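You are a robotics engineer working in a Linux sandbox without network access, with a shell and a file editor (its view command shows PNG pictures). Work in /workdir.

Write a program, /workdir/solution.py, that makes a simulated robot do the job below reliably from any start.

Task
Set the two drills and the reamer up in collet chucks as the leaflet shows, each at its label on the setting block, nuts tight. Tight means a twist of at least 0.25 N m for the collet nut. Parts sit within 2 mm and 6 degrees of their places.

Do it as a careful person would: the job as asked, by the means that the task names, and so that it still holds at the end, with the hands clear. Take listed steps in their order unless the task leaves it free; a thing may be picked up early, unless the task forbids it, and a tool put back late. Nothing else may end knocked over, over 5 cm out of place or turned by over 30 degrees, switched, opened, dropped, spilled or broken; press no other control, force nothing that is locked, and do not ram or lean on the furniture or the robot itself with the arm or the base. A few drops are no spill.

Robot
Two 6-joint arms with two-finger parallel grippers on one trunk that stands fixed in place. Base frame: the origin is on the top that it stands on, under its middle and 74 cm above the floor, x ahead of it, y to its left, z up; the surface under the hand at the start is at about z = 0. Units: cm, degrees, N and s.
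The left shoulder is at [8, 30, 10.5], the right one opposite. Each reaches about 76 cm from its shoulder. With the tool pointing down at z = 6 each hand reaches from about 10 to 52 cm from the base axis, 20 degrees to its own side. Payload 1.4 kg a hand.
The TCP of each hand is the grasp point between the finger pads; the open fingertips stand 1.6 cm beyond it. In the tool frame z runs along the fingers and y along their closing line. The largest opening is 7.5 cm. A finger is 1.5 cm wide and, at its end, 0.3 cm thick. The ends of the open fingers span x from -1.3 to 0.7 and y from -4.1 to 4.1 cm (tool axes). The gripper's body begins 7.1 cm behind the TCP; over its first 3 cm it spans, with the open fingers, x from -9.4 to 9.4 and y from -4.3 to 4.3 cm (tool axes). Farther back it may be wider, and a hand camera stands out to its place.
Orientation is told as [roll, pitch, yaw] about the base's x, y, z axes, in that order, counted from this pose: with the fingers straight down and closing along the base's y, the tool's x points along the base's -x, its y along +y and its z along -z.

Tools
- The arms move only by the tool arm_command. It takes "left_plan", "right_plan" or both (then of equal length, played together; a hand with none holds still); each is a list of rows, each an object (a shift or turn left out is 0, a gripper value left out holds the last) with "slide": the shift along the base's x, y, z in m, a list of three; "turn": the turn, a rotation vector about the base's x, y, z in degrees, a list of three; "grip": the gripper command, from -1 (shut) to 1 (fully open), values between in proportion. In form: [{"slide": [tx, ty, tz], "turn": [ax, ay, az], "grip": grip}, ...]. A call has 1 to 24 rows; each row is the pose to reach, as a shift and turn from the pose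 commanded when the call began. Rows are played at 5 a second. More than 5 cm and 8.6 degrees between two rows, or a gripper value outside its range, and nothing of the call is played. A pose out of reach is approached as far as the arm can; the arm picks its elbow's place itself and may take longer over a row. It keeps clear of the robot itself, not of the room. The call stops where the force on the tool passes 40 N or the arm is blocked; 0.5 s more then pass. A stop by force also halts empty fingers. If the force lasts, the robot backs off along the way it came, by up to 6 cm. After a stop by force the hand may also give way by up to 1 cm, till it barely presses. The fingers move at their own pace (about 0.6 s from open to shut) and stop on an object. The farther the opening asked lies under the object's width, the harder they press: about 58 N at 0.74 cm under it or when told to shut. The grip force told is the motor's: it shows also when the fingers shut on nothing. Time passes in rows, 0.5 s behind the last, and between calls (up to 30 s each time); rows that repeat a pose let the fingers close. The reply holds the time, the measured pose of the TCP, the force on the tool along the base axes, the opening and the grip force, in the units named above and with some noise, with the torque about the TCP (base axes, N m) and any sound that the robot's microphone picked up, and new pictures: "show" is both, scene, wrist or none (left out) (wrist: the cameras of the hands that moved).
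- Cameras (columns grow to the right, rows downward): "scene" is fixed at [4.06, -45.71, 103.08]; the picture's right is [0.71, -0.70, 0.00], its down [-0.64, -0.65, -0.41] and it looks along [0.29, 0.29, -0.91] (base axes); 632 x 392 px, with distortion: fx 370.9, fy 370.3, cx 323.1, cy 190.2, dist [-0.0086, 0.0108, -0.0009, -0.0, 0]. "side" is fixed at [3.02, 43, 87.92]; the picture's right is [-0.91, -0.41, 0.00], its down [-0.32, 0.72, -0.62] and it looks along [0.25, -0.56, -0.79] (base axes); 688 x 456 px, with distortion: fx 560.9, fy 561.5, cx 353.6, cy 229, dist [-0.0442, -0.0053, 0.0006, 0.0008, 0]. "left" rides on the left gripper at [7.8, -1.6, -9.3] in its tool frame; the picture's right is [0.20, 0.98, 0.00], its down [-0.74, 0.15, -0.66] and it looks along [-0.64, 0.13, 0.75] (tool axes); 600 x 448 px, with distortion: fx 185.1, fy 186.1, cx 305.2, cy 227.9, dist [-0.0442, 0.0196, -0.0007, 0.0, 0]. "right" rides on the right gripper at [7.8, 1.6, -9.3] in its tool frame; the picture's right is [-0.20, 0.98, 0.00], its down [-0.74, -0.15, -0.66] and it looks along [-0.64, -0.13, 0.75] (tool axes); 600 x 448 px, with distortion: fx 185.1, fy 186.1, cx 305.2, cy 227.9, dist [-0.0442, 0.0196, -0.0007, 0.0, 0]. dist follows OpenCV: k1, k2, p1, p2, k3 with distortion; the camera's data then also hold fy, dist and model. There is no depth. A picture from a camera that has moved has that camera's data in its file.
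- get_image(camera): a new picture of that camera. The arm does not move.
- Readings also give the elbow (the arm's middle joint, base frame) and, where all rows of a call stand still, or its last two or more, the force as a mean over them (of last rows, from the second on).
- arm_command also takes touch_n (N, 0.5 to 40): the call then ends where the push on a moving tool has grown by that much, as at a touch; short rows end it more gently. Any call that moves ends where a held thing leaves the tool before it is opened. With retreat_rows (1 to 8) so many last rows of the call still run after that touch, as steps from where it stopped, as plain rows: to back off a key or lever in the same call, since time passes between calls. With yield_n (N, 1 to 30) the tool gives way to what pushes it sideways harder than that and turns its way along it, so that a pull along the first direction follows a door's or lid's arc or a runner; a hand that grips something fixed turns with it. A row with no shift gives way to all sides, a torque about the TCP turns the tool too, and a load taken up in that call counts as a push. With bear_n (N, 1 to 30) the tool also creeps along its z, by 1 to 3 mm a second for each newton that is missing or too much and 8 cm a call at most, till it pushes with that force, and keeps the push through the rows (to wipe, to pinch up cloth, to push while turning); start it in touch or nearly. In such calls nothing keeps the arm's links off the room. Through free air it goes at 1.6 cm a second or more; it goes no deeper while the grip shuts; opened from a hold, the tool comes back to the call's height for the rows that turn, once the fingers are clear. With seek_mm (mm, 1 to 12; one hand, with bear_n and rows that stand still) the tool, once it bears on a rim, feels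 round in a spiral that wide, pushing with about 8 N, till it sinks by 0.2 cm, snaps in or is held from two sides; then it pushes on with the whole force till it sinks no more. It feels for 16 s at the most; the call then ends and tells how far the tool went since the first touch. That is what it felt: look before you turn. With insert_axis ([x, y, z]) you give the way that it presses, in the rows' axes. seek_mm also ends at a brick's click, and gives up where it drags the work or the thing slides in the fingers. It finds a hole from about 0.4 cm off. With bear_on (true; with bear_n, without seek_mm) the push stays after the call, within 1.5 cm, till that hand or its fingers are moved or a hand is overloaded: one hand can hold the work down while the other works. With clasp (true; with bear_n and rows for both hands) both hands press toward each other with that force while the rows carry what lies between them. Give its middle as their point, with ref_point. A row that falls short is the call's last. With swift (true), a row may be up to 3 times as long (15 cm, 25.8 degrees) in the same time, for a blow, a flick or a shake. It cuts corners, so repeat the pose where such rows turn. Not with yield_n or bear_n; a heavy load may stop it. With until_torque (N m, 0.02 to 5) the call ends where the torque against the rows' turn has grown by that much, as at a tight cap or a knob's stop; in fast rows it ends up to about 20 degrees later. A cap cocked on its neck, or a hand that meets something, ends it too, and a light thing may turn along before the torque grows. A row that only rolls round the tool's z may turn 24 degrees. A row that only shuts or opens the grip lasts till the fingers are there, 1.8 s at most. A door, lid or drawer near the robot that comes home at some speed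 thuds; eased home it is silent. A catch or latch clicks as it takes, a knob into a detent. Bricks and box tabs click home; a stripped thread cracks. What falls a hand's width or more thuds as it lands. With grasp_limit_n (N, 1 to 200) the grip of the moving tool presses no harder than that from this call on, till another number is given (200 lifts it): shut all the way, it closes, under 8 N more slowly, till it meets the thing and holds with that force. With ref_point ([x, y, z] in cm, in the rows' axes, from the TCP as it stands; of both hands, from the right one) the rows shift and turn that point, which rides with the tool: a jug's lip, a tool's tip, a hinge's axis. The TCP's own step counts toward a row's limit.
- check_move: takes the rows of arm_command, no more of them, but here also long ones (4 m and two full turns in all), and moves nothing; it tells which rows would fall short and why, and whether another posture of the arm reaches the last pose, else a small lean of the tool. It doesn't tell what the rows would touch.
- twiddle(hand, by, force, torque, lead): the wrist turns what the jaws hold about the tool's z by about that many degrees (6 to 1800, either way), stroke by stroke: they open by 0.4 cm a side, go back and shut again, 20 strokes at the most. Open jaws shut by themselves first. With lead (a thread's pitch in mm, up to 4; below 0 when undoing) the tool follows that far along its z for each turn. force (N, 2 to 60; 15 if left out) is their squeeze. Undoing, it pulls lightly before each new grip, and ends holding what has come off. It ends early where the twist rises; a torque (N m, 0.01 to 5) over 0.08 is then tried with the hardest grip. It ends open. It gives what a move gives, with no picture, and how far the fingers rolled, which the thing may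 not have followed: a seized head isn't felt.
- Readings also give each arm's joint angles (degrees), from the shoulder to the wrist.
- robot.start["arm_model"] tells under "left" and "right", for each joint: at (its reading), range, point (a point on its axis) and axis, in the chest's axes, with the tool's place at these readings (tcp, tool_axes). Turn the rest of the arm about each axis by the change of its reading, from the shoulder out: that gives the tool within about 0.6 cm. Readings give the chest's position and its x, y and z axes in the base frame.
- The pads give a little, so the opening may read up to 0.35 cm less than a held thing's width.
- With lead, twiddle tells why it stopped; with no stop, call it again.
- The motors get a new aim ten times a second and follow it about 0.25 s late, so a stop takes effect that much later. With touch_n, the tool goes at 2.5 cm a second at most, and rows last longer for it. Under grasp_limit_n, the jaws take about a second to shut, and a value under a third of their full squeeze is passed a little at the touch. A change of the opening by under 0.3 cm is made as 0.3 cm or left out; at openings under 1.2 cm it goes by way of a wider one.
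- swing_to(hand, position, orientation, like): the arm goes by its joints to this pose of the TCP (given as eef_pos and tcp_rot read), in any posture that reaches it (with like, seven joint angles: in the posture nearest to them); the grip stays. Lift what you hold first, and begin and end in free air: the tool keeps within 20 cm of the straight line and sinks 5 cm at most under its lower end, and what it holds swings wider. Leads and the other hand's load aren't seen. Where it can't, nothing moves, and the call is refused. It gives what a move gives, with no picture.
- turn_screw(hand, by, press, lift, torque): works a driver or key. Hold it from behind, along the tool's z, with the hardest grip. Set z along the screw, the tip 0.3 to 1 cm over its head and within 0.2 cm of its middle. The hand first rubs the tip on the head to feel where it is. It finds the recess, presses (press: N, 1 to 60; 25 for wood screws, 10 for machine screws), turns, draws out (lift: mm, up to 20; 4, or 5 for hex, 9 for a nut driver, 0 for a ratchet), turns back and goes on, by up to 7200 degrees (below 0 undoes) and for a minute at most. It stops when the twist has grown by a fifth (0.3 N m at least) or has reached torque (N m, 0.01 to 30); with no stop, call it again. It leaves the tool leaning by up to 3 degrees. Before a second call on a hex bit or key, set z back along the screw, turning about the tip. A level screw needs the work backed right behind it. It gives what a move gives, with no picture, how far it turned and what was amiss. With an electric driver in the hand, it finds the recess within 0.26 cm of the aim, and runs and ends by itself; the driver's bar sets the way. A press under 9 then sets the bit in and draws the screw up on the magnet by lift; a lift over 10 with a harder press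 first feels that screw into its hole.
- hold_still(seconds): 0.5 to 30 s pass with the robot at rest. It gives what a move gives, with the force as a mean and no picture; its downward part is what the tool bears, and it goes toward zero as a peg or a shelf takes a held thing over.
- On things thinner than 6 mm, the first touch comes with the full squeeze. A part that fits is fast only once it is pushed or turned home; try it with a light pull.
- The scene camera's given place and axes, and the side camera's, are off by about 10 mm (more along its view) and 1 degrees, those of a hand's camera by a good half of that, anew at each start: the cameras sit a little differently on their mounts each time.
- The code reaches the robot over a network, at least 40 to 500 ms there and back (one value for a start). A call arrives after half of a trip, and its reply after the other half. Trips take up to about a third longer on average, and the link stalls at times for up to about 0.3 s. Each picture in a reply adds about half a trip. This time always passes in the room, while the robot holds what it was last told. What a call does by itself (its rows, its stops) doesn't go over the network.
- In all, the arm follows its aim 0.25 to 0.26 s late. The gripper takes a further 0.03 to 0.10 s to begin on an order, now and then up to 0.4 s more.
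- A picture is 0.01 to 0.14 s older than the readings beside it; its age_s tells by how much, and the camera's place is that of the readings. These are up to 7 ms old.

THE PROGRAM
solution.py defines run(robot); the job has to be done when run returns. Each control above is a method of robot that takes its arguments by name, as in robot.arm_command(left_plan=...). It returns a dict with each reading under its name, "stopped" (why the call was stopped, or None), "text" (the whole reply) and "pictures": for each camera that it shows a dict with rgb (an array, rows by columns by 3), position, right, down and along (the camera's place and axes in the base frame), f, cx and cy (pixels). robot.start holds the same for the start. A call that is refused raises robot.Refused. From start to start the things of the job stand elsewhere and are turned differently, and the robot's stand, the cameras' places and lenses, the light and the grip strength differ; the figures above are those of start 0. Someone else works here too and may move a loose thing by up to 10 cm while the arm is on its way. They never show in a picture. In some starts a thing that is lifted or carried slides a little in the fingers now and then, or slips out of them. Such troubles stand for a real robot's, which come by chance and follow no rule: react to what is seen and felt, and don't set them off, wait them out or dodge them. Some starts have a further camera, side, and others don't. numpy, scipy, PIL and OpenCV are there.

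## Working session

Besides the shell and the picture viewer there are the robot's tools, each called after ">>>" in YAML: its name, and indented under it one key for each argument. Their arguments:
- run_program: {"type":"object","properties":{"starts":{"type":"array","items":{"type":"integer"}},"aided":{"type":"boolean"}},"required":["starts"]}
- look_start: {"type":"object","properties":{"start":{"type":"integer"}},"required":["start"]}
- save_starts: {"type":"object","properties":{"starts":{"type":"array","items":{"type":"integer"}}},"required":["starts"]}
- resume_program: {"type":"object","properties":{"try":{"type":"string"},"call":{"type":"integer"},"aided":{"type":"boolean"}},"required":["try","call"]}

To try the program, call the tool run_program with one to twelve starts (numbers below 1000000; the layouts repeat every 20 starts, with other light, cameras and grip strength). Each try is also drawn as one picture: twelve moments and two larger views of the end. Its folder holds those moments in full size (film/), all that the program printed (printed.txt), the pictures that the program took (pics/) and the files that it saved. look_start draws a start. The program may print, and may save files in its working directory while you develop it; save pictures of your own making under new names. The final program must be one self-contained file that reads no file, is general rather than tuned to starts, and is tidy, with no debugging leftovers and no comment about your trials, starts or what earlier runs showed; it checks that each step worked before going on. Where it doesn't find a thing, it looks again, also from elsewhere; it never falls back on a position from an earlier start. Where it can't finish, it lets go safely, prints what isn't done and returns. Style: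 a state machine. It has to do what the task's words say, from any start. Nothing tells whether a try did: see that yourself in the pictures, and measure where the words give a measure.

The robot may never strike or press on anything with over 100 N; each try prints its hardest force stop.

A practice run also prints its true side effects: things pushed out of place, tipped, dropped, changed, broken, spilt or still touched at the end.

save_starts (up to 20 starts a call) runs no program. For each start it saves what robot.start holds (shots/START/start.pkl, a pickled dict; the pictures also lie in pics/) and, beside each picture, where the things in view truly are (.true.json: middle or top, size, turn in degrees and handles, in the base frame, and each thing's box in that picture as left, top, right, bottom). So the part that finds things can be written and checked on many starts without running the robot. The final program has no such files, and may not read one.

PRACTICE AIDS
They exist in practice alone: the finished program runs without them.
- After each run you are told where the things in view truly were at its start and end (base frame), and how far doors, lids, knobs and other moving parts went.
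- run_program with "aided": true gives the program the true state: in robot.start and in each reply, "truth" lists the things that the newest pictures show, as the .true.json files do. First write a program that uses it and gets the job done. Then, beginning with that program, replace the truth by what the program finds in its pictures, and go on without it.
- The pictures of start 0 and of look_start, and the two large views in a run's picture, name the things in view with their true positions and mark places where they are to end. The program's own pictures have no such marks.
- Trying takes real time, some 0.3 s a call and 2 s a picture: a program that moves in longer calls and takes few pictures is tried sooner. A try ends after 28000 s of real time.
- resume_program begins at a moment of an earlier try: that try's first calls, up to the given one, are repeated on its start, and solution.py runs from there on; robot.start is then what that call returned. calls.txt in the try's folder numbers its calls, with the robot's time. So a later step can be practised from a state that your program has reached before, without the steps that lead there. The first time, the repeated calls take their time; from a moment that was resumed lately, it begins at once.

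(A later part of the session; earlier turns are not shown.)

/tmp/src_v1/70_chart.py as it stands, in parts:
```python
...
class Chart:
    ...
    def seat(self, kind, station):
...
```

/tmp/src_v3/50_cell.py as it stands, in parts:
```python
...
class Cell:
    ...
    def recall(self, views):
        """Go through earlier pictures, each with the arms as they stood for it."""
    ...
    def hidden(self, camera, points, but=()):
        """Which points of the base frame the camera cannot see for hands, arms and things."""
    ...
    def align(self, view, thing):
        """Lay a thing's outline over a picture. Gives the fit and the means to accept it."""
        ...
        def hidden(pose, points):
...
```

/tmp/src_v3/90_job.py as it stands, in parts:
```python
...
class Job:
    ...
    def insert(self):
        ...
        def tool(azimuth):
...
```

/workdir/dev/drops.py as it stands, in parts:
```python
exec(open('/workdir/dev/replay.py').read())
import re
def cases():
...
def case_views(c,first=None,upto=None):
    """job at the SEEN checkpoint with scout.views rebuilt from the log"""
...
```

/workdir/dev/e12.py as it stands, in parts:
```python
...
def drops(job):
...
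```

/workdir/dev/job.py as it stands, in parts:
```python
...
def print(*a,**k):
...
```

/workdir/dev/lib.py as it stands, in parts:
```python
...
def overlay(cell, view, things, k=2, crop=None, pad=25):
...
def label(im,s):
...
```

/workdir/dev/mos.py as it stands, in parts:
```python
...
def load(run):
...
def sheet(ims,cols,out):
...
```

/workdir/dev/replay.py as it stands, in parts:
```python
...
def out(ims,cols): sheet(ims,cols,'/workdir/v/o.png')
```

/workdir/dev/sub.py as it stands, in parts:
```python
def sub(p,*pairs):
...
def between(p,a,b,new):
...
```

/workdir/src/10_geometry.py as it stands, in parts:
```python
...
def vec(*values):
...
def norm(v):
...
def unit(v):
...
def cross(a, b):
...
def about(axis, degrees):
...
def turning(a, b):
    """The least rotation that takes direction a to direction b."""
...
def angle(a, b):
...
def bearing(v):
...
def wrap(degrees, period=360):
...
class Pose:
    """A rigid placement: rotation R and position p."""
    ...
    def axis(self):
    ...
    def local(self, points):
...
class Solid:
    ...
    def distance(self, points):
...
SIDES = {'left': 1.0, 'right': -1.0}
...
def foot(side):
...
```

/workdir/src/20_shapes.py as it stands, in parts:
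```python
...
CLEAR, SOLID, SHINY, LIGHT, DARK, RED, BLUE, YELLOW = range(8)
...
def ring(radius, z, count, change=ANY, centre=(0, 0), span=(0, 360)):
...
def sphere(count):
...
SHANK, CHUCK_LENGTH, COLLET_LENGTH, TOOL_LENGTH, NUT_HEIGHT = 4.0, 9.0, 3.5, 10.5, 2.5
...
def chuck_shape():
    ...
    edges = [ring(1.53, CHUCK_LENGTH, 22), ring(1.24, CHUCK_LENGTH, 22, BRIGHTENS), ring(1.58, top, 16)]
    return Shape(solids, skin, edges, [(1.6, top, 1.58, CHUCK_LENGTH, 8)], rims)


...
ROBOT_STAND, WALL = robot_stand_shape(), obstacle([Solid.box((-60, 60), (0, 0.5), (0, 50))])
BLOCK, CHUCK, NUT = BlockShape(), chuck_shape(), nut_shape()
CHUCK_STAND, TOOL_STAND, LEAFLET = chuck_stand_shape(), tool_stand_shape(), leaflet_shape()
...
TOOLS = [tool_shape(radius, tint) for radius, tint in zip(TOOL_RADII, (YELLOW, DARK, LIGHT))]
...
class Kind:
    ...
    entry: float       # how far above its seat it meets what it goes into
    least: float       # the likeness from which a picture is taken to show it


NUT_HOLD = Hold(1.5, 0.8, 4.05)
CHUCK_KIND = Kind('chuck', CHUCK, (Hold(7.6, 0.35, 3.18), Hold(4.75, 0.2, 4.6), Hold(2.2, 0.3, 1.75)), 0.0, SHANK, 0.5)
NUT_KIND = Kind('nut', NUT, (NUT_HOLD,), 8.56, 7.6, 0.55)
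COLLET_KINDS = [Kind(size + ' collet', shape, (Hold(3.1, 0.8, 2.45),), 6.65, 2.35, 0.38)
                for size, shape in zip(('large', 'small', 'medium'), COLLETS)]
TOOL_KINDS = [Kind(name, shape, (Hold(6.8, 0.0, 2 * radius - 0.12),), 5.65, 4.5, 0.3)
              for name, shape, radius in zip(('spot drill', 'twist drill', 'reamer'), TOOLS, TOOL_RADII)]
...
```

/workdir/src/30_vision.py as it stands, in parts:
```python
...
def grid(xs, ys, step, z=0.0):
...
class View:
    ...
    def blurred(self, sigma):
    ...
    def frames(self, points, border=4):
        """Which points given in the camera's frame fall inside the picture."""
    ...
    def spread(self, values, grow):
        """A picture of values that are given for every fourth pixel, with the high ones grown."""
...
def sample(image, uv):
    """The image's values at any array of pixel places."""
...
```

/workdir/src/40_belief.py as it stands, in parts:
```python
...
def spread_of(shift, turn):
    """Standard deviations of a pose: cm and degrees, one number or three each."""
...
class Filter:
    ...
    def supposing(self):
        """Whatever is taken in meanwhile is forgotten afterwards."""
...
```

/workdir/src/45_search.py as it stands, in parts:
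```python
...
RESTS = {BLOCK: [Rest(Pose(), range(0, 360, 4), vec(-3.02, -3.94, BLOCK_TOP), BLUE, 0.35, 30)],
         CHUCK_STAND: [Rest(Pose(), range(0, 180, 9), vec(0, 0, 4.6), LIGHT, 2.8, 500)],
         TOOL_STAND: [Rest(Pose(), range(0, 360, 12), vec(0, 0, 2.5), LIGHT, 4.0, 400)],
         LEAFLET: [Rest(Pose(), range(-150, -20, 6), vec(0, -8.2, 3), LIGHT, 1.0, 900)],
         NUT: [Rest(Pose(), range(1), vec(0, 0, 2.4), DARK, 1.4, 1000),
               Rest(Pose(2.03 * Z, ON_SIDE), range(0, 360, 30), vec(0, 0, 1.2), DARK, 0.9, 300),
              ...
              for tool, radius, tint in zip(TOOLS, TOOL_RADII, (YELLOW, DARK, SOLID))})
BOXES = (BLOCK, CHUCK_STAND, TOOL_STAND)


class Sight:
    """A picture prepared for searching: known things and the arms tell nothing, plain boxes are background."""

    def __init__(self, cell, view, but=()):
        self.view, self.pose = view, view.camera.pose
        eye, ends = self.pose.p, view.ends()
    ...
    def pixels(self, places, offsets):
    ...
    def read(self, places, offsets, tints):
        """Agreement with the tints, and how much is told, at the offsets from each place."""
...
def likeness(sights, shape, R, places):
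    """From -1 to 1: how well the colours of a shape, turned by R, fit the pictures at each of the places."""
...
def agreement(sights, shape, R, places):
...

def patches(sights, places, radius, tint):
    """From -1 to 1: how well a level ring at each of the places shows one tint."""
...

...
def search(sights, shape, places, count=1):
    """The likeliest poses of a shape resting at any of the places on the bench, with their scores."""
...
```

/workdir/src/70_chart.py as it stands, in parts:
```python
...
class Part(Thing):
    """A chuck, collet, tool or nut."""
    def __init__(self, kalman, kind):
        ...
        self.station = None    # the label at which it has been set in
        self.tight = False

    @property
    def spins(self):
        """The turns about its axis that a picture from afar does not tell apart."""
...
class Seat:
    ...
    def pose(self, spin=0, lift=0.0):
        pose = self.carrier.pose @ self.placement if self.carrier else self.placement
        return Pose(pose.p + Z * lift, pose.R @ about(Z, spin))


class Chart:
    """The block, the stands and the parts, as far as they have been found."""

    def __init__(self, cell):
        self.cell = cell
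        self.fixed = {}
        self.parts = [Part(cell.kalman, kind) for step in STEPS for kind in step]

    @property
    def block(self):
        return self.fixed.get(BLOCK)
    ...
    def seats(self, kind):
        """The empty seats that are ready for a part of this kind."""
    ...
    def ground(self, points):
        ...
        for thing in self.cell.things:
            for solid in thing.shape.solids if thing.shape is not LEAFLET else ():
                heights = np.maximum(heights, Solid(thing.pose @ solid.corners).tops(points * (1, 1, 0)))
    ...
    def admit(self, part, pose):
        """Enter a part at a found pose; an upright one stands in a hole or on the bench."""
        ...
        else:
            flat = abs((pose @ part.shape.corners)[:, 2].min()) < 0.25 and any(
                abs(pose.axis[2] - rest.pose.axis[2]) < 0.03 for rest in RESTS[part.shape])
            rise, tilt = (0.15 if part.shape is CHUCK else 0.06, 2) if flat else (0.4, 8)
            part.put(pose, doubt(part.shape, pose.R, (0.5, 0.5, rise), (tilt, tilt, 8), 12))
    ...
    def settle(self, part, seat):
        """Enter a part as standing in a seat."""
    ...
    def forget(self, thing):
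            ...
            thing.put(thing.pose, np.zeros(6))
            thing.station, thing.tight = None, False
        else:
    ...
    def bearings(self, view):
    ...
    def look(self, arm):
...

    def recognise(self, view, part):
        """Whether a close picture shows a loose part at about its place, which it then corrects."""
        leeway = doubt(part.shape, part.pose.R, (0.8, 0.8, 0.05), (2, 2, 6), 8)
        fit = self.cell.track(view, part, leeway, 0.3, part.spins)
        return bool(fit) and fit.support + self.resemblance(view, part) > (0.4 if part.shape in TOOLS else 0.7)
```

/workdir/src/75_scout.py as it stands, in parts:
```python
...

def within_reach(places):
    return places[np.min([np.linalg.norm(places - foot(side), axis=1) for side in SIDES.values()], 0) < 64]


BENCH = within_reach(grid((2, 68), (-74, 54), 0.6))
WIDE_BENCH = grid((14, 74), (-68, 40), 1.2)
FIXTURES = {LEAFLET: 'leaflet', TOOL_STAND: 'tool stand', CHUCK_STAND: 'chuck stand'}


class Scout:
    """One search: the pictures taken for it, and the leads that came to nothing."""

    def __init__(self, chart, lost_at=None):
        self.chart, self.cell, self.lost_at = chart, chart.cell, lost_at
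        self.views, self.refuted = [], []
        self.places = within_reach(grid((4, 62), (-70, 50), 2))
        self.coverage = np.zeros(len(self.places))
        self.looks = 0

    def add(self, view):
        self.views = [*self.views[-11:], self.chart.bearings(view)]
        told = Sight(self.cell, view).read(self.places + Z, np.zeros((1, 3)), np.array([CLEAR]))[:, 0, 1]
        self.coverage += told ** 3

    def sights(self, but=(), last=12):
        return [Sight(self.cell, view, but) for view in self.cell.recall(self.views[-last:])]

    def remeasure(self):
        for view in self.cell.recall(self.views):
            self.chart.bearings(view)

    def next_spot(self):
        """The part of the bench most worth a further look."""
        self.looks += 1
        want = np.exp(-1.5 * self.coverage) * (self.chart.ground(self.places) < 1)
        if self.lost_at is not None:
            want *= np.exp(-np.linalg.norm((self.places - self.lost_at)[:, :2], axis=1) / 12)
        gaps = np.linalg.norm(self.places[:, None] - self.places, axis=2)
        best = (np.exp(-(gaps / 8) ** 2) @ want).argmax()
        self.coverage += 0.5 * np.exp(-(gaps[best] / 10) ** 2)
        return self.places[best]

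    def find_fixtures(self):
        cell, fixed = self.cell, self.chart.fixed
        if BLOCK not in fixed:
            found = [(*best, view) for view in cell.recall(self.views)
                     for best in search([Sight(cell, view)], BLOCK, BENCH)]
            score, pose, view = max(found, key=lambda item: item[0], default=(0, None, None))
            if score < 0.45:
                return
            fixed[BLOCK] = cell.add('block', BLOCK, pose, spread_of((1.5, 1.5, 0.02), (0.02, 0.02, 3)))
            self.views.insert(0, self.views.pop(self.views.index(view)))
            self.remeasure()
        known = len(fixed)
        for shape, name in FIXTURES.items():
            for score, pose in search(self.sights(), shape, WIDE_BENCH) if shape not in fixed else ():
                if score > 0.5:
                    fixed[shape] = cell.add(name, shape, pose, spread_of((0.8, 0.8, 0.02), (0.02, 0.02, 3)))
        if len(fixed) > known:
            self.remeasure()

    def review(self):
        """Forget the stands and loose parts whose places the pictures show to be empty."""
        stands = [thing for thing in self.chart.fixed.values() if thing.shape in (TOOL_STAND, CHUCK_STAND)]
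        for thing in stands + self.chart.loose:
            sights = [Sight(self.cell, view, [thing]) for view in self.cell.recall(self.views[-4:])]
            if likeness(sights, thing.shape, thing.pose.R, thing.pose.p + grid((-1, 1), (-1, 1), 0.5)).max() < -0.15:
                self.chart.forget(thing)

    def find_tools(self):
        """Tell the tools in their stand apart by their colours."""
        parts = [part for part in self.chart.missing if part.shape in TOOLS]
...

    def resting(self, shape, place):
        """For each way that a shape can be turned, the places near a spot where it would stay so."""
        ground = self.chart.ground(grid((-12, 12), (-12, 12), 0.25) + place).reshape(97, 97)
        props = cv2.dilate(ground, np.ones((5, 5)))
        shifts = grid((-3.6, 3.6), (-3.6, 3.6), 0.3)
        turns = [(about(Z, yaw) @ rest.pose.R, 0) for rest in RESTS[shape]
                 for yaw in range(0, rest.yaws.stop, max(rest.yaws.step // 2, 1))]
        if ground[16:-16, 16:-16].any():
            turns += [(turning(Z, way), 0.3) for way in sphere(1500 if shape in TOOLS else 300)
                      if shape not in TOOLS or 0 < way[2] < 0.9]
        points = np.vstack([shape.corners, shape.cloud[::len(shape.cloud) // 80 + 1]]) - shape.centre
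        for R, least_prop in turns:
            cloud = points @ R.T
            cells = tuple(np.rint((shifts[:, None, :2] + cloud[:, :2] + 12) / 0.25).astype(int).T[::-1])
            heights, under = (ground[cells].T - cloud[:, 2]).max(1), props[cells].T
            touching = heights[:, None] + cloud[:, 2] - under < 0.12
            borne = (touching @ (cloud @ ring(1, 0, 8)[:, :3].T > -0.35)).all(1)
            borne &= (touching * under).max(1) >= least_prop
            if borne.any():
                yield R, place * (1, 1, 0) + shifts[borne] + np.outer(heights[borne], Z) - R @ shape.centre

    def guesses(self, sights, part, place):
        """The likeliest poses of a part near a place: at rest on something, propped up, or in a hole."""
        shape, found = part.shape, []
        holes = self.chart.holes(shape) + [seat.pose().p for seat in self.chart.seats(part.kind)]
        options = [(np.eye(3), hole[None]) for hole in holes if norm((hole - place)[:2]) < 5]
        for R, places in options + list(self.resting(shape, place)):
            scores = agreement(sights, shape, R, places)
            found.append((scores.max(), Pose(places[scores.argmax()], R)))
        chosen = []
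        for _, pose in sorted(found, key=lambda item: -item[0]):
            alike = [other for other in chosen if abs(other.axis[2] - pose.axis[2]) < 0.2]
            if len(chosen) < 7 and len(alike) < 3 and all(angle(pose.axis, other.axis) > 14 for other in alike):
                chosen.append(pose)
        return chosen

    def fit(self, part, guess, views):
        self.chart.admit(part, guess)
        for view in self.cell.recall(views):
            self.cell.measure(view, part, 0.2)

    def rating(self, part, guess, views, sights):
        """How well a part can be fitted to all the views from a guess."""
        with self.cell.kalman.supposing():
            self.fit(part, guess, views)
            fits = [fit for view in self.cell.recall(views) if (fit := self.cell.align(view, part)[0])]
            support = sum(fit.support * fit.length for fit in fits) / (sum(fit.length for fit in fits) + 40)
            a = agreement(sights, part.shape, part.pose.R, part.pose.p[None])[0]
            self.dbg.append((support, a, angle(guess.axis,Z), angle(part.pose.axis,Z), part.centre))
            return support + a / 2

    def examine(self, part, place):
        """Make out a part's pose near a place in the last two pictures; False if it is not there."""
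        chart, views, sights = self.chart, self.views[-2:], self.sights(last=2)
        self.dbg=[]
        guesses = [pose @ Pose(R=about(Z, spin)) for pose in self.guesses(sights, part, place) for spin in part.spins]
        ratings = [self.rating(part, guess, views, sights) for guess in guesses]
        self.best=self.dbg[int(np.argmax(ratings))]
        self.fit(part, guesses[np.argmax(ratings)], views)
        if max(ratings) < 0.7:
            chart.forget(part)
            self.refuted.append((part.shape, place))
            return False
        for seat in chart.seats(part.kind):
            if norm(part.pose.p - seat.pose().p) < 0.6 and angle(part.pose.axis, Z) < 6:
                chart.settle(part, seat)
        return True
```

View /workdir/v/o.png

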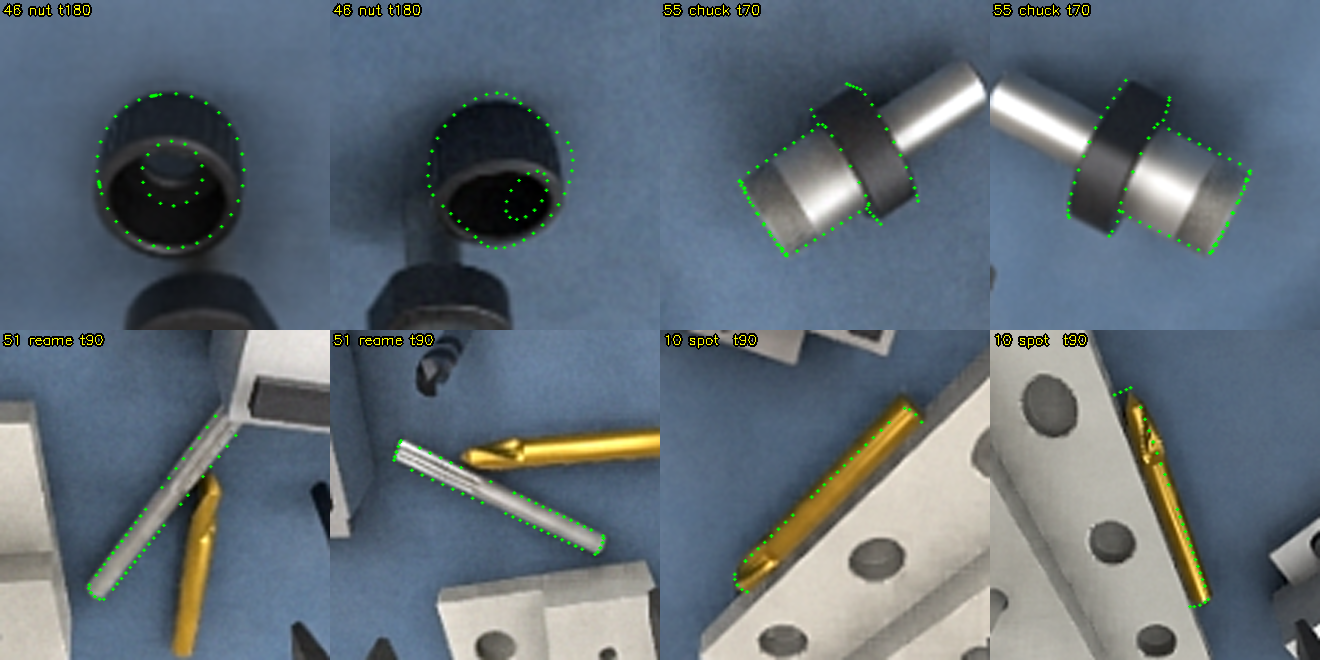

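```bash
cd /workdir; cat > /tmp/ed.py <<'E'
import sys; sys.path.insert(0,'/workdir/dev')
from sub import *
sub('20_shapes.py',('[(1.6, top, 1.58, CHUCK_LENGTH, 8)], rims)','[(1.6, top, 1.58, CHUCK_LENGTH, 8), (0.9, 0, 0.9, SHANK, 6)], rims)'))
between('75_scout.py','    def resting(','    def fit(','''    def resting(self, shape, place):
        """For each way that a shape can be turned, the places near a spot where it would stay so."""
        ground = self.chart.ground(grid((-12, 12), (-12, 12), 0.25) + place).reshape(97, 97)
        props = cv2.dilate(ground, np.ones((5, 5)))
        shifts = grid((-3.6, 3.6), (-3.6, 3.6), 0.3)
        points = np.vstack([shape.corners, shape.cloud[::len(shape.cloud) // 80 + 1]]) - shape.centre
        turns = [about(Z, yaw) @ rest.pose.R for rest in RESTS[shape]
                 for yaw in range(0, rest.yaws.stop, max(rest.yaws.step // 2, 1))]
        for R in turns:
            yield R, place * (1, 1, 0) + shifts - Z * (points @ R[2]).min() - R @ shape.centre
        if not ground[16:-16, 16:-16].any():
            return
        ways = [way for way in sphere(1500) if 0 < way[2] < 0.9] if shape in TOOLS else sphere(300)
        for R in turns + [turning(Z, way) for way in ways]:
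            cloud = points @ R.T
            cells = tuple(np.rint((shifts[:, None, :2] + cloud[:, :2] + 12) / 0.25).astype(int).T[::-1])
            heights, under = (ground[cells].T - cloud[:, 2]).max(1), props[cells].T
            touching = heights[:, None] + cloud[:, 2] - under < 0.12
            borne = (touching @ (cloud @ ring(1, 0, 8)[:, :3].T > -0.35)).all(1) & (touching * under).any(1)
            if borne.any():
                yield R, place * (1, 1, 0) + shifts[borne] + np.outer(heights[borne], Z) - R @ shape.centre

    def guesses(self, sights, part, place):
        """The likeliest poses of a part near a place: at rest on something, propped up, or in a hole."""
        shape, found = part.shape, []
        holes = self.chart.holes(shape) + [seat.pose().p for seat in self.chart.seats(part.kind)]
        options = [(np.eye(3), hole[None]) for hole in holes if norm((hole - place)[:2]) < 5]
        for R, places in options + list(self.resting(shape, place)):
            scores = agreement(sights, shape, R, places)
            pose = Pose(places[scores.argmax()], R)
            found.append((scores.max() + 0.1 * at_rest(shape, pose), pose))
        chosen = []
        for _, pose in sorted(found, key=lambda item: -item[0]):
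            alike = [other for other in chosen if abs(other.axis[2] - pose.axis[2]) < 0.2]
            if len(chosen) < 7 and len(alike) < 3 and all(angle(pose.axis, other.axis) > 14 for other in alike):
                chosen.append(pose)
        return chosen

''')
sub('45_search.py',('''BOXES = (BLOCK, CHUCK_STAND, TOOL_STAND)
''','''BOXES = (BLOCK, CHUCK_STAND, TOOL_STAND)


def at_rest(shape, pose):
    """Whether a shape lies or stands on the bare bench."""
    return abs((pose @ shape.corners)[:, 2].min()) < 0.3 and any(
        abs(pose.axis[2] - rest.pose.axis[2]) < 0.03 for rest in RESTS[shape])
'''))
sub('70_chart.py',('''            flat = abs((pose @ part.shape.corners)[:, 2].min()) < 0.25 and any(
                abs(pose.axis[2] - rest.pose.axis[2]) < 0.03 for rest in RESTS[part.shape])
''',''),('if flat else','if at_rest(part.shape, pose) else'))
sub('75_scout.py',('return support + a / 2','return support + a / 2 + 0.08 * at_rest(part.shape, guess)'))
E
python3 /tmp/ed.py
cat > dev/d4.py <<'E'
exec(open('/workdir/dev/drops.py').read())
rng=np.random.default_rng(int(sys.argv[1])); ims=[]
C=cases()
for n in range(int(sys.argv[1]),len(C),2):
    c=C[n]; job=case_views(c); job.chart.forget=lambda p:None; ch=job.chart; sc=job.scout
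    p0=ch.parts[c['i']]; sc.examine(p0,c['c']); r0=sc.best[0]+sc.best[1]/2
    print(n,c['name'],c['tilt'],'%.0f'%angle(p0.pose.axis,Z),p0.centre-c['c'],'%.2f'%r0,end=' | ')
    for k in range(2):
        if k==1 and p0 in job.cell.things: job.cell.things.remove(p0)
        kind=[q.kind for q in ch.parts if q.kind is not p0.kind][rng.integers(9)]
        part=Part(job.cell.kalman,kind); place=c['c']+np.r_[rng.uniform(-7,7,2),0]*(1-k)
        sc.examine(part,place); b=sc.best; r=b[0]+b[1]/2
        print(kind.name,'%.2f'%r,end='; ')
        if r>0.6:
            for v in job.cell.recall(job.scout.views[-2:]): ims.append(label(overlay(job.cell,v,[part],170,part,22),'%d %s %.2f'%(n,kind.name[:6],r)))
        job.cell.things.remove(part)
    print(flush=True)
sheet(ims,8,'/workdir/v/n%s.png'%sys.argv[1])
E
python3 dev/d4.py 0 > /tmp/a.txt & python3 dev/d4.py 1 > /tmp/b.txt; wait; cat /tmp/a.txt /tmp/b.txt | sed 's/  */ /g;s/ collet//g;s/ drill//g' | sort -n
```

```text
0 nut 0.0 0 [-0.2 -0.1 -0.05] 1.08 | twist 0.19; medium 0.00; 
1 spot 90.0 89 [-0.02 -0.25 0.01] 1.27 | small 0.26; small 0.16; 
2 small 81.0 81 [-0.44 -0.08 0.02] 0.99 | spot 0.41; nut 0.40; 
3 twist 90.0 90 [-0.06 -0.25 0.02] 1.36 | reamer 0.73; large 0.32; 
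4 nut 180.0 179 [-0.24 -0.18 0.04] 1.19 | chuck 0.00; twist 0.41; 
5 reamer 90.0 91 [-0.25 -0.27 0.15] 0.98 | twist 0.38; spot 0.65; 
6 large 180.0 178 [-0.24 -0.1 -0.04] 0.78 | reamer 0.60; chuck 0.35; 
7 medium 81.0 88 [-0.37 -0.12 0.16] 0.59 | chuck 0.49; small 0.42; 
8 chuck 0.0 1 [-0.19 -0.17 -0.15] 1.18 | spot 0.35; large 0.26; 
9 nut 0.0 0 [-0.26 -0.23 -0.05] 1.42 | chuck 0.07; spot 0.22; 
10 spot 90.0 87 [ 0.09 -0.12 0.01] 0.98 | twist 0.49; large 0.20; 
11 small 81.0 78 [-0.68 -0.68 0.03] 0.75 | chuck 0.04; twist 0.40; 
12 twist 0.0 0 [-0.41 -0.32 -0.14] 0.95 | reamer 0.81; spot 0.34; 
13 nut 0.0 0 [-0.43 -0.21 -0.06] 1.42 | large 0.16; small 0.23; 
14 reamer 0.0 0 [-0.54 -0.4 0.05] 1.07 | large 0.30; chuck 0.43; 
15 large 81.0 81 [-0.33 -0.27 0.03] 1.05 | twist 0.62; nut 0.49; 
16 nut 0.0 0 [-0.32 -0.23 -0.06] 1.41 | spot 0.12; medium 0.13; 
17 medium 81.0 82 [-0.33 -0.13 0.01] 0.80 | small 0.38; spot 0.34; 
18 chuck 90.0 90 [-0.25 -0.17 -0.02] 0.87 | medium 0.24; nut 0.58; 
19 nut 90.0 89 [-0.05 -0. -0.08] 1.19 | medium 0.32; small 0.16; 
20 spot 0.0 1 [-0.03 -0.26 -0.18] 1.29 | large -0.14; reamer 0.85; 
21 small 180.0 179 [-0.3 -0.1 -0. ] 0.69 | chuck 0.54; twist 0.74; 
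22 twist 90.0 86 [-0.76 0.86 1.35] 0.65 | medium 0.20; chuck 0.44; 
23 nut 0.0 0 [ 0.01 -0.19 -0.05] 1.35 | small 0.31; chuck 0.48; 
24 reamer 121.0 61 [-0.15 -0.04 -0.42] 0.92 | medium -0.19; large 0.24; 
25 nut 90.0 91 [-0.06 -0.06 -0.04] 0.89 | medium -0.06; chuck 0.47; 
26 medium 81.0 80 [-0.24 -0.2 0.05] 0.85 | nut 0.48; twist 0.59; 
27 chuck 90.0 89 [-0.21 -0.05 -0.17] 0.86 | nut 0.42; medium 0.36; 
28 spot 90.0 91 [ 0.66 -0.66 -0.06] 1.16 | small 0.01; medium 0.28; 
29 small 81.0 79 [-0.12 -0.61 0.02] 0.92 | nut 0.36; chuck 0.37; 
30 twist 90.0 91 [-0.03 -0.68 -0. ] 1.41 | chuck 0.08; large 0.11; 
31 nut 0.0 2 [ 0.18 -0.63 -0.1 ] 1.15 | reamer 0.45; chuck 0.75; 
32 reamer 99.0 81 [ 0.21 -0.83 -0.19] 1.15 | twist 0.88; spot 0.85; 
33 large 81.0 81 [-0.12 -0.66 -0. ] 0.84 | chuck 0.41; spot 0.61; 
34 medium 180.0 178 [-0.19 -0.4 -0.04] 0.80 | chuck 0.57; twist 0.51; 
35 chuck 0.0 0 [ 0.08 -0.47 0. ] 1.28 | medium 0.20; large 0.22; 
36 nut 0.0 0 [-0.22 0.34 -0.05] 1.13 | reamer 0.65; reamer 0.50; 
37 spot 90.0 90 [0.35 0.36 0.04] 1.31 | chuck 0.06; twist 1.23; 
38 small 0.0 0 [ 0.3 0.29 -0.05] 0.54 | reamer 0.83; nut 0.36; 
39 twist 90.0 90 [ 0.22 0.3 -0.01] 1.34 | small 0.70; large 0.13; 
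40 nut 0.0 0 [-0.03 0.16 -0.05] 1.32 | chuck 0.11; small 0.18; 
41 reamer 90.0 91 [0.26 0.38 0.02] 1.25 | small 0.62; medium 0.36; 
42 large 81.0 81 [0.23 0.45 0.02] 0.98 | small 0.20; medium 0.25; 
43 nut 0.0 0 [ 0.15 0.17 -0.05] 1.14 | chuck 0.45; large 0.33; 
44 medium 112.0 112 [0.27 0.21 0.22] 0.67 | chuck 0.32; spot 0.50; 
45 chuck 90.0 91 [ 0.39 0.12 -0.12] 1.09 | small 0.16; medium 0.22; 
46 nut 180.0 178 [ 0.32 -0.28 -0.04] 1.16 | chuck 0.21; small 0.20; 
47 spot 90.0 89 [-0.07 -0.53 -0.01] 1.45 | twist 0.70; chuck 0.34; 
48 small 81.0 80 [-0.26 -0.38 -0. ] 0.93 | spot 0.02; large 0.17; 
49 twist 0.0 0 [-0.18 -0.36 -0.15] 1.36 | chuck -0.03; medium 0.09; 
50 nut 180.0 178 [-0.08 -0.34 0.05] 1.28 | chuck 0.10; chuck 0.40; 
51 reamer 90.0 90 [-0.33 -0.4 0.04] 1.27 | medium 0.40; large 0.24; 
52 large 81.0 81 [-0.24 -0.38 0.03] 0.95 | reamer 0.72; spot 0.58; 
53 nut 90.0 92 [-0.06 -0.42 -0.07] 0.76 | spot 0.25; chuck 0.50; 
54 medium 81.0 79 [-0.24 -0.37 -0. ] 0.90 | small 0.34; large 0.32; 
55 chuck 70.0 70 [-0.05 -0.35 -0.02] 0.91 | nut 0.23; nut 0.61; 
```

```bash
cd /workdir; cat > dev/d5.py <<'E'
exec(open('/workdir/dev/drops.py').read())
C=cases(); D=[]; rows=[]
for n,c in enumerate(C):
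    if c['i'] in (6,7,8) and c['tilt']>10:
        job=case_views(c); job.chart.forget=lambda p:None; part=job.chart.parts[c['i']]; sc=job.scout; cell=job.cell
        sc.examine(part,c['c']); row=[]
        for v in cell.recall(sc.views):
            if v.camera.name=='scene': continue
            pose=part.pose; eye=pose.local(v.camera.pose.p); side=unit(cross(Z,eye))
            s,u=np.meshgrid(np.arange(-.5,11.01,.1),np.arange(-1.5,1.51,.25)*part.shape.corners[:,0].max())
            pts=pose@(s[...,None]*Z+u[...,None]*side); loc=v.camera.pose.local(pts)
            ok=v.frames(loc)&~cell.hidden(v.camera,pts.reshape(-1,3),[part]).reshape(s.shape)
            st=sample(v.image,v.pixels(loc)); D.append((n,c['i'],st,ok,norm(eye-5*Z),angle(eye-5*Z,Z)))
            row.append(label(cv2.resize(np.clip(st*1.3*ok[...,None],0,255).astype(np.uint8)[...,::-1],None,fx=3,fy=4),'%d'%n))
        rows+=([row[0]*0]*4+row)[-4:]
pickle.dump(D,open('/workdir/dev/strips.pkl','wb')); out(rows,4)
E
python3 dev/d5.py
```

```text
(no output)
```

View /workdir/v/o.png

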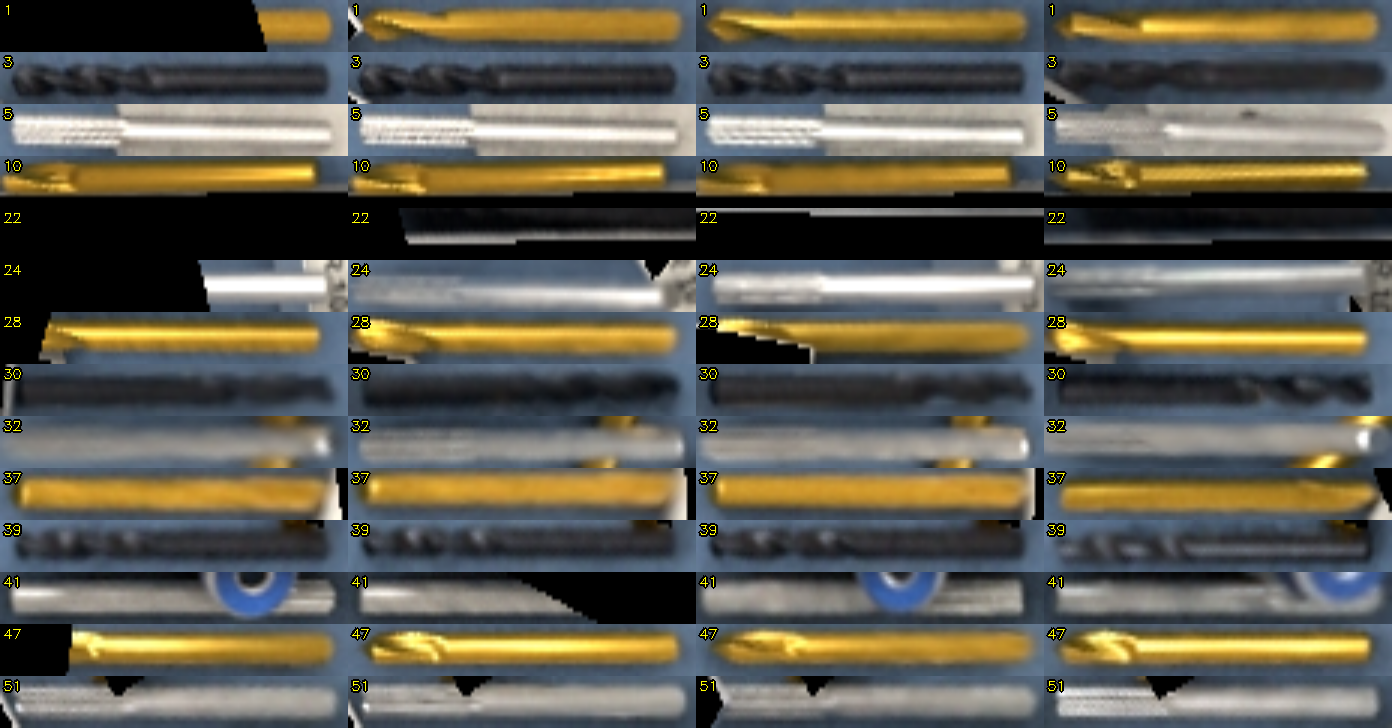

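```bash
cd /workdir; cat > dev/x.py <<'E'
import pickle,numpy as np,cv2
np.set_printoptions(precision=2,suppress=True,linewidth=200)
D=pickle.load(open('/workdir/dev/strips.pkl','rb'))
T={1:1,3:1,5:1,10:1,24:1,28:1,30:-1,32:1,37:-1,39:1,41:-1,47:1,51:1}
R={}
for n,i,st,ok,dist,ang in D:
    if n not in T: continue
    L=np.log(st.sum(-1)+30)[3:10]; ok=ok[3:10].all(0)
    a=np.abs(L-cv2.GaussianBlur(L,(21,1),5)).mean(0)
    S=cv2.GaussianBlur(L,(9,1),2); c=np.diff(S,2,axis=0)
    b=np.abs(c-c[:,52:63].mean(1,keepdims=True)).mean(0)
    b2=np.abs(c).mean(0)
    zl,zr=np.arange(15,36),np.arange(80,101)
    v=ok[zl]&ok[zr[::-1]]
    if v.sum()<8: continue
    R.setdefault((i,n),[]).append([T[n]*np.log((np.mean(f[zl][v])+.004)/(np.mean(f[zr[::-1]][v])+.004)) for f in (a,b,b2)])
for k in sorted(R): r=np.array(R[k]); print(k,r[:,0],r[:,1],r[:,2],r.sum(0))
E
python3 dev/x.py
```

```text
(6, 1) [1.65 1.28 1.43] [1.56 0.48 0.53] [2.09 1.38 1.26] [4.36 2.57 4.73]
(6, 28) [1.34 1.26 1.42] [1.33 1.32 1.58] [ 0.36  0.55 -0.16] [4.02 4.22 0.75]
(6, 37) [0.08 0.04 0.11 0.67] [ 0.13  0.17  0.55 -0.32] [-0.22  0.15 -0.02 -0.53] [ 0.9   0.53 -0.62]
(6, 47) [1.88 2.03 1.37 1.89] [0.48 1.14 0.98 1.23] [ 0.42  0.31  1.   -0.21] [7.17 3.83 1.53]
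(7, 3) [1.71 1.34 1.47 1.26] [1.34 0.83 1.07 0.48] [-0.1  -0.17 -0.31  0.4 ] [ 5.78  3.72 -0.18]
(7, 30) [0.66 0.76 1.01 1.21] [0.63 0.62 0.39 0.78] [-0.32  0.45 -0.3  -0.02] [ 3.64  2.42 -0.2 ]
(7, 39) [1.47 1.38 1.64 1.13] [0.53 0.82 0.5  1.23] [ 0.19 -0.17  0.24 -0.79] [ 5.63  3.08 -0.53]
(8, 5) [0.97 0.78 0.78 0.86] [1.3  1.3  1.3  1.02] [0.38 0.5  0.55 0.24] [3.4  4.92 1.67]
(8, 24) [-0.61  0.9   0.36] [0.73 0.59 0.62] [-0.4 -0.2  1.1] [0.65 1.94 0.5 ]
(8, 32) [-0.56 -0.11 -0.43 -0.18] [1.02 0.85 1.05 1.05] [-0.17  0.92  0.66  0.97] [-1.28  3.97  2.38]
(8, 41) [1.1  0.34 1.12] [1.09 1.69 0.75] [ 0.31  1.23 -0.32] [2.56 3.52 1.22]
(8, 51) [0.66 0.97 0.51 0.3 ] [1.47 1.44 0.95 1.65] [1.42 1.46 1.16 1.57] [2.44 5.52 5.61]
```

```bash
cd /workdir; cat > /tmp/ed.py <<'E'
import sys; sys.path.insert(0,'/workdir/dev')
from sub import *
sub('20_shapes.py',('''    least: float       # the likeness from which a picture is taken to show it
''','''    least: float       # the likeness from which a picture from afar is taken to show it
    sure: float        # the rating from which close pictures are
'''),('0.0, SHANK, 0.5)','0.0, SHANK, 0.5, 0.76)'),('8.56, 7.6, 0.55)','8.56, 7.6, 0.55, 0.72)'),('6.65, 2.35, 0.38)','6.65, 2.35, 0.38, 0.54)'),('5.65, 4.5, 0.3)','5.65, 4.5, 0.3, 0.92)'))
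sub('45_search.py',('''def patches(''','''def fluting(cell, view, tool):
    """Evidence that a tool's flutes are at the end where they are believed to be: the shank looks as the middle."""
    pose, camera = tool.pose, view.camera
    across = unit(cross(Z, pose.local(camera.pose.p))) * tool.shape.corners[:, 0].max()
    along, aside = np.meshgrid(np.linspace(0, TOOL_LENGTH, 106), np.linspace(-0.75, 0.75, 7))
    points = pose @ (np.outer(along, Z) + np.outer(aside, across))
    seen = (view.frames(camera.pose.local(points)) & ~cell.hidden(camera, points, [tool])).reshape(7, -1).all(0)
    ends = np.flatnonzero((seen & seen[::-1])[10:31]) + 10
    if len(ends) < 8 or not seen[47:59].all():
        return 0.0
    strip = np.log(sample(view.image, view.pixels(camera.pose.local(points))).sum(-1) + 30).reshape(7, -1)
    grooves = np.diff(cv2.GaussianBlur(strip, (9, 1), 2), 2, axis=0)
    twists = strip - cv2.GaussianBlur(strip, (21, 1), 5)
    return sum(weight * np.log((np.abs(odd[:, -1 - ends]).mean() + 0.004) / (np.abs(odd[:, ends]).mean() + 0.004))
               for weight, odd in ((1, grooves - grooves[:, 47:59].mean(1, keepdims=True)), (0.5, twists)))


def patches('''))
sub('70_chart.py',('''        self.tight = False

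    @property''','''        self.tight = False
        self.flutes = 0.0      # the evidence that a lying tool is believed the right way round

    @property'''),
('''        self.fixed = {}
''','''        self.fixed, self.overview = {}, None
'''),
('thing.station, thing.tight = None, False','thing.station, thing.tight, thing.flutes = None, False, 0.0'),
('if thing.shape is not LEAFLET else ():','if thing.shape not in (LEAFLET, WALL) else ():'),
('''    def recognise(self, view, part):
''','''    def read_flutes(self, view, part):
        """Turn the belief about a lying tool round if the pictures so far show its flutes at the other end."""
        if part.shape in TOOLS and part.pose.axis[2] < 0.95:
            part.flutes += fluting(self.cell, view, part)
            if part.flutes < 0:
                self.admit(part, part.pose @ Pose(Z * TOOL_LENGTH, about(X, 180)))
                part.flutes *= -1

    def recognise(self, view, part):
'''),
('''        return bool(fit) and fit.support + self.resemblance(view, part) > (0.4 if part.shape in TOOLS else 0.7)
''','''        if not fit or fit.support + self.resemblance(view, part) < part.kind.least + 0.1:
            return False
        self.read_flutes(view, part)
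        return True
'''))
between('75_scout.py','def within_reach','    def remeasure','''def within_reach(places):
    return places[np.min([np.linalg.norm(places - foot(side), axis=1) for side in SIDES.values()], 0) < 64]


def apart(places, place):
    return np.linalg.norm((places - place)[..., :2], axis=-1)


BENCH = within_reach(grid((2, 68), (-92, 70), 0.6))
WIDE_BENCH = grid((14, 74), (-68, 40), 1.2)
FIXTURES = {LEAFLET: 'leaflet', TOOL_STAND: 'tool stand', CHUCK_STAND: 'chuck stand'}


class Scout:
    """One search: the pictures taken for it, the places that hint at a part, and those looked at in vain."""

    def __init__(self, chart, lost_at=None):
        self.chart, self.cell, self.lost_at = chart, chart.cell, lost_at
        self.views, self.overview, self.hints, self.refuted = [], None, [], []
        self.places = within_reach(grid((4, 64), (-86, 62), 2))
        self.coverage = np.zeros(len(self.places))
        self.looks = 0

    def add(self, view):
        self.views = [*self.views[-11:], self.chart.bearings(view)]
        told = Sight(self.cell, view).read(self.places + Z, np.zeros((1, 3)), np.array([RED]))[:, 0, 1]
        self.coverage += told ** 3

    def uncovered(self, view):
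        """The pixels of a picture that show neither an arm nor a known part."""
        others = [thing for thing in self.cell.things if thing not in self.chart.parts]
        return 1 - view.spread(self.cell.hidden(view.camera, view.ends(), others), 7)

    def compare(self, view):
        """Take hints from what has changed in the fixed camera's picture since the last search."""
        self.add(view)
        self.overview = view
        if not self.chart.overview:
            return
        earlier, free = self.chart.overview
        free = free * self.uncovered(view)
        change = np.log((view.blurred(0.9) + 8) / (earlier.blurred(0.9) + 8)) * free[..., None]
        self.review(view, np.linalg.norm(change, axis=2) > 0.3)
        change = np.linalg.norm(change - cv2.GaussianBlur(change, (0, 0), 6), axis=2) * free
        change = cv2.GaussianBlur(np.clip(change - 0.1, 0, 0.3), (0, 0), 3)
        spots = BENCH + np.outer(self.chart.ground(BENCH) + 1, Z)
        strength = sample(change, view.pixels(view.camera.pose.local(spots)))
        while strength.max() > 0.012 and len(self.hints) < 5:
            self.hints.append(spots[strength.argmax()])
            strength[apart(spots, self.hints[-1]) < 6] = 0

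    def review(self, view, changed):
        """Forget a stand that has been moved, and what stood in it."""
        for stand in [thing for thing in self.chart.fixed.values() if thing.shape in (TOOL_STAND, CHUCK_STAND)]:
            points = view.camera.pose.local(stand.pose @ stand.shape.skin[:, :3])
            if sample(changed.astype(np.float32), view.pixels(points)).mean() > 0.25:
                for part in self.chart.loose:
                    if stand.shape.solids[-1].distance(stand.pose.local(part.pose.p)) < 0.5:
                        self.chart.forget(part)
                self.chart.forget(stand)
                self.lost_at = None

    def conclude(self):
        for view in self.cell.recall([self.overview]):
            self.chart.overview = view, self.uncovered(view)

    def sights(self, views):
        return [Sight(self.cell, view) for view in self.cell.recall(views)]

''')
between('75_scout.py','    def next_spot','    def resting','''    def next_spot(self):
        """The part of the bench most worth a further look."""
        self.looks += 1
        centre, reach = (self.lost_at, 12) if self.lost_at is not None else (vec(28, -10, 0), 40)
        want = np.exp(-1.5 * self.coverage - apart(self.places, centre) / reach) * (self.chart.ground(self.places) < 1)
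        gaps = apart(self.places[:, None], self.places)
        best = (np.exp(-(gaps / 8) ** 2) @ want * np.sqrt(want)).argmax()
        self.coverage += 0.5 * np.exp(-(gaps[best] / 6) ** 2)
        return self.places[best]

    def find_fixtures(self):
        cell, fixed = self.cell, self.chart.fixed
        if BLOCK not in fixed:
            found = [(*best, view) for view in cell.recall(self.views)
                     for best in search([Sight(cell, view)], BLOCK, BENCH)]
            score, pose, view = max(found, key=lambda item: item[0], default=(0, None, None))
            if score < 0.45:
                return
            fixed[BLOCK] = cell.add('block', BLOCK, pose, spread_of((1.5, 1.5, 0.02), (0.02, 0.02, 3)))
            self.views.insert(0, self.views.pop(self.views.index(view)))
            self.remeasure()
        known = len(fixed)
        for shape, name in FIXTURES.items():
            for score, pose in search(self.sights(self.views), shape, WIDE_BENCH) if shape not in fixed else ():
                if score > 0.5:
                    fixed[shape] = cell.add(name, shape, pose, spread_of((0.8, 0.8, 0.02), (0.02, 0.02, 3)))
                if score > 0.5 and shape is LEAFLET:
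                    cell.add('wall', WALL, Pose(pose @ vec(0, 9.65, 0), fixed[BLOCK].pose.R), np.zeros(6))
        if len(fixed) > known:
            self.remeasure()

    def find_tools(self):
        """Tell the tools in their stand apart by their colours."""
        parts = [part for part in self.chart.missing if part.shape in TOOLS]
        holes = [hole for hole in self.chart.holes(TOOLS[0])
                 if all(norm(part.pose.p - hole) > 1 for part in self.chart.loose)]
        if parts and holes and self.lost_at is None:
            sights = self.sights(self.views)
            scores = np.array([likeness(sights, part.shape, np.eye(3), np.array(holes)) for part in parts])
            for i, j in zip(*linear_sum_assignment(-scores)):
                self.chart.admit(parts[i], Pose(holes[j]))

    def fresh(self, places):
        return np.min([apart(places, place) for place in [vec(999, 0, 0), *self.refuted]], 0) > 3

    def find_parts(self):
        """Enter the parts that plainly stand upright. Gives the likeliest place for another, or None."""
        self.find_tools()
        leads = [(0.3, hint) for hint in self.hints]
        for kind in dict.fromkeys(part.kind for part in self.chart.missing):
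            parts = [part for part in self.chart.missing if part.kind is kind]
            for score, pose in search(self.sights(self.views), kind.shape, BENCH[self.fresh(BENCH)], len(parts) + 2):
                if parts and score > kind.least and pose.axis[2] > 0.99 and self.lost_at is None \\
                        and kind not in TOOL_KINDS:
                    self.chart.admit(parts.pop(), pose)
                elif parts and score > kind.least * max(0.8 - 0.08 * self.looks, 0.3):
                    leads.append((min(score / kind.least, 1.5), pose @ kind.shape.centre))
        if self.lost_at is not None:
            below = self.lost_at * (1, 1, 0)
            leads.append((0.7, below + Z * (self.chart.ground(below[None])[0] + 1)))
            leads = [(worth + 1.2 * any(apart(hint, place) < 5 for hint in self.hints) - apart(below, place) / 40, place)
                     for worth, place in leads]
        leads = [lead for lead in leads if self.chart.missing and self.fresh(lead[1])]
        return max(leads, key=lambda lead: lead[0])[1] if leads else None

''')
between('75_scout.py','    def rating(',None,'''    def rating(self, part, guess, views, sights):
        """By how much a part, fitted to all the views from a guess, passes for being there."""
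        with self.cell.kalman.supposing():
            self.fit(part, guess, views)
            fits = [fit for view in self.cell.recall(views) if (fit := self.cell.align(view, part)[0])]
            support = sum(fit.support * fit.length for fit in fits) / (sum(fit.length for fit in fits) + 40)
            rating = support + agreement(sights, part.shape, part.pose.R, part.pose.p[None])[0] / 2
        self.chart.forget(part)
        return rating + 0.08 * at_rest(part.shape, guess) - part.kind.sure

    def examine(self, place, views):
        """Which missing part the views show best near a place: its rating, the part and its rough pose."""
        sights = self.sights(views)
        parts = {part.kind: part for part in self.chart.missing}.values()
        guesses = [(part, pose @ Pose(R=about(Z, spin))) for part in parts
                   for pose in self.guesses(sights, part, place) for spin in part.spins]
        return max(((self.rating(*guess, views, sights), *guess) for guess in guesses), key=lambda item: item[0])

    def accept(self, part, guess, views):
        self.fit(part, guess, views)
        for view in self.cell.recall(views):
            self.chart.read_flutes(view, part)
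        self.hints = [hint for hint in self.hints if apart(hint, part.centre) > 6]
        for seat in self.chart.seats(part.kind):
            if seat.holds(part):
                self.chart.settle(part, seat)


''')
sub('70_chart.py',('''        return Pose(pose.p + Z * lift, pose.R @ about(Z, spin))
''','''        return Pose(pose.p + Z * lift, pose.R @ about(Z, spin))

    def misfit(self, part):
        """How far a part is beside the seat, how far above it, and how much it leans."""
        seat, pose = self.pose(), part.pose
        return norm((pose.p - seat.p)[:2]), (pose.p - seat.p)[2], angle(pose.axis, seat.axis)

    def holds(self, part):
        aside, above, lean = self.misfit(part)
        if part.shape is CHUCK and abs(wrap(bearing(part.pose.R[:, 0]) - bearing(self.pose().R[:, 0]), 180)) > 12:
            return False
        return aside < 0.7 and abs(above) < (1.2 if part.shape in TOOLS else 0.45) and lean < 7
'''))
E
python3 /tmp/ed.py; cat > dev/d6.py <<'E'
exec(open('/workdir/dev/drops.py').read())
C=cases(); prev=None; ims=[]
for n,c in enumerate(C):
    job=case_views(c); sc=job.scout; ch=job.chart; ch.overview=None; sc.hints=[]
    v=[v for v in sc.views if v.camera.name=='scene'][0]
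    sc.places=within_reach(grid((4, 64), (-86, 62), 2)); sc.coverage=np.zeros(len(sc.places))
    if prev and prev[0]==c['run']:
        ch.overview=prev[1]
        for v in job.cell.recall([v]):
            sc.compare(v); uv=v.pixels(v.camera.pose.local(c['c'])); fr=sample(sc.uncovered(v)*prev[1][1],uv[None])[0]
        if fr>.3: print(n,c['name'],c['c'],'free %.1f'%fr,np.round([apart(h,c['c']) for h in sc.hints],1),len(ch.fixed))
    part=ch.parts[c['i']]; ch.admit(part,Pose(c['c']-part.shape.centre))
    sc.overview=v; sc.conclude(); prev=c['run'],ch.overview
E
python3 dev/d6.py
```

```text
1 spot drill [ 39.5 -43.4   0.6] free 0.6 [ 2.3 45.8  4.1 50.6 37.7] 4
2 small collet [ 30.7 -61.4   1.1] free 1.0 [22.6  0.6 16.1 28.8 42.8] 4
13 nut [ 15.8 -24.8   1.3] free 1.0 [42.3 44.   0.6 32.5 40.2] 4
16 nut [37.6 -9.   1.3] free 0.6 [39.4 28.2  0.9 45.  50.7] 4
18 chuck [ 53.6 -17.4   2.1] free 1.0 [ 2.7 33.8  3.7 63.1 39.9] 4
21 small collet [ 30.2 -20.5   6.6] free 1.0 [0.9 6. ] 4
24 reamer [ 22.1 -28.5   3.1] free 1.0 [ 2.3 49.1  4.1  8.3 81.7] 4
25 nut [ 22.6 -21.5   2.1] free 1.0 [ 0.9 41.7] 4
34 medium collet [ 23.4 -20.5   1.8] free 1.0 [44.  37.4 47.1 35.1 34.9] 4
41 reamer [ 37.1 -28.    0.5] free 0.7 [33.3  9.9  4.4 18.8 39.6] 4
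43 nut [ 22.5 -13.9   1.3] free 0.6 [41.  25.1  0.1 37.7 33.4] 4
47 spot drill [ 43.8 -30.1   0.6] free 1.0 [ 1.7 40.1  4.4 40.9 20. ] 4
50 nut [ 8.8 -9.7  1.3] free 1.0 [ 0.2 59.  62.7 53.6 53.2] 4
53 nut [34.5 -1.5  2.1] free 1.0 [49.1  1.3 60.7 54.1 58.2] 4
```

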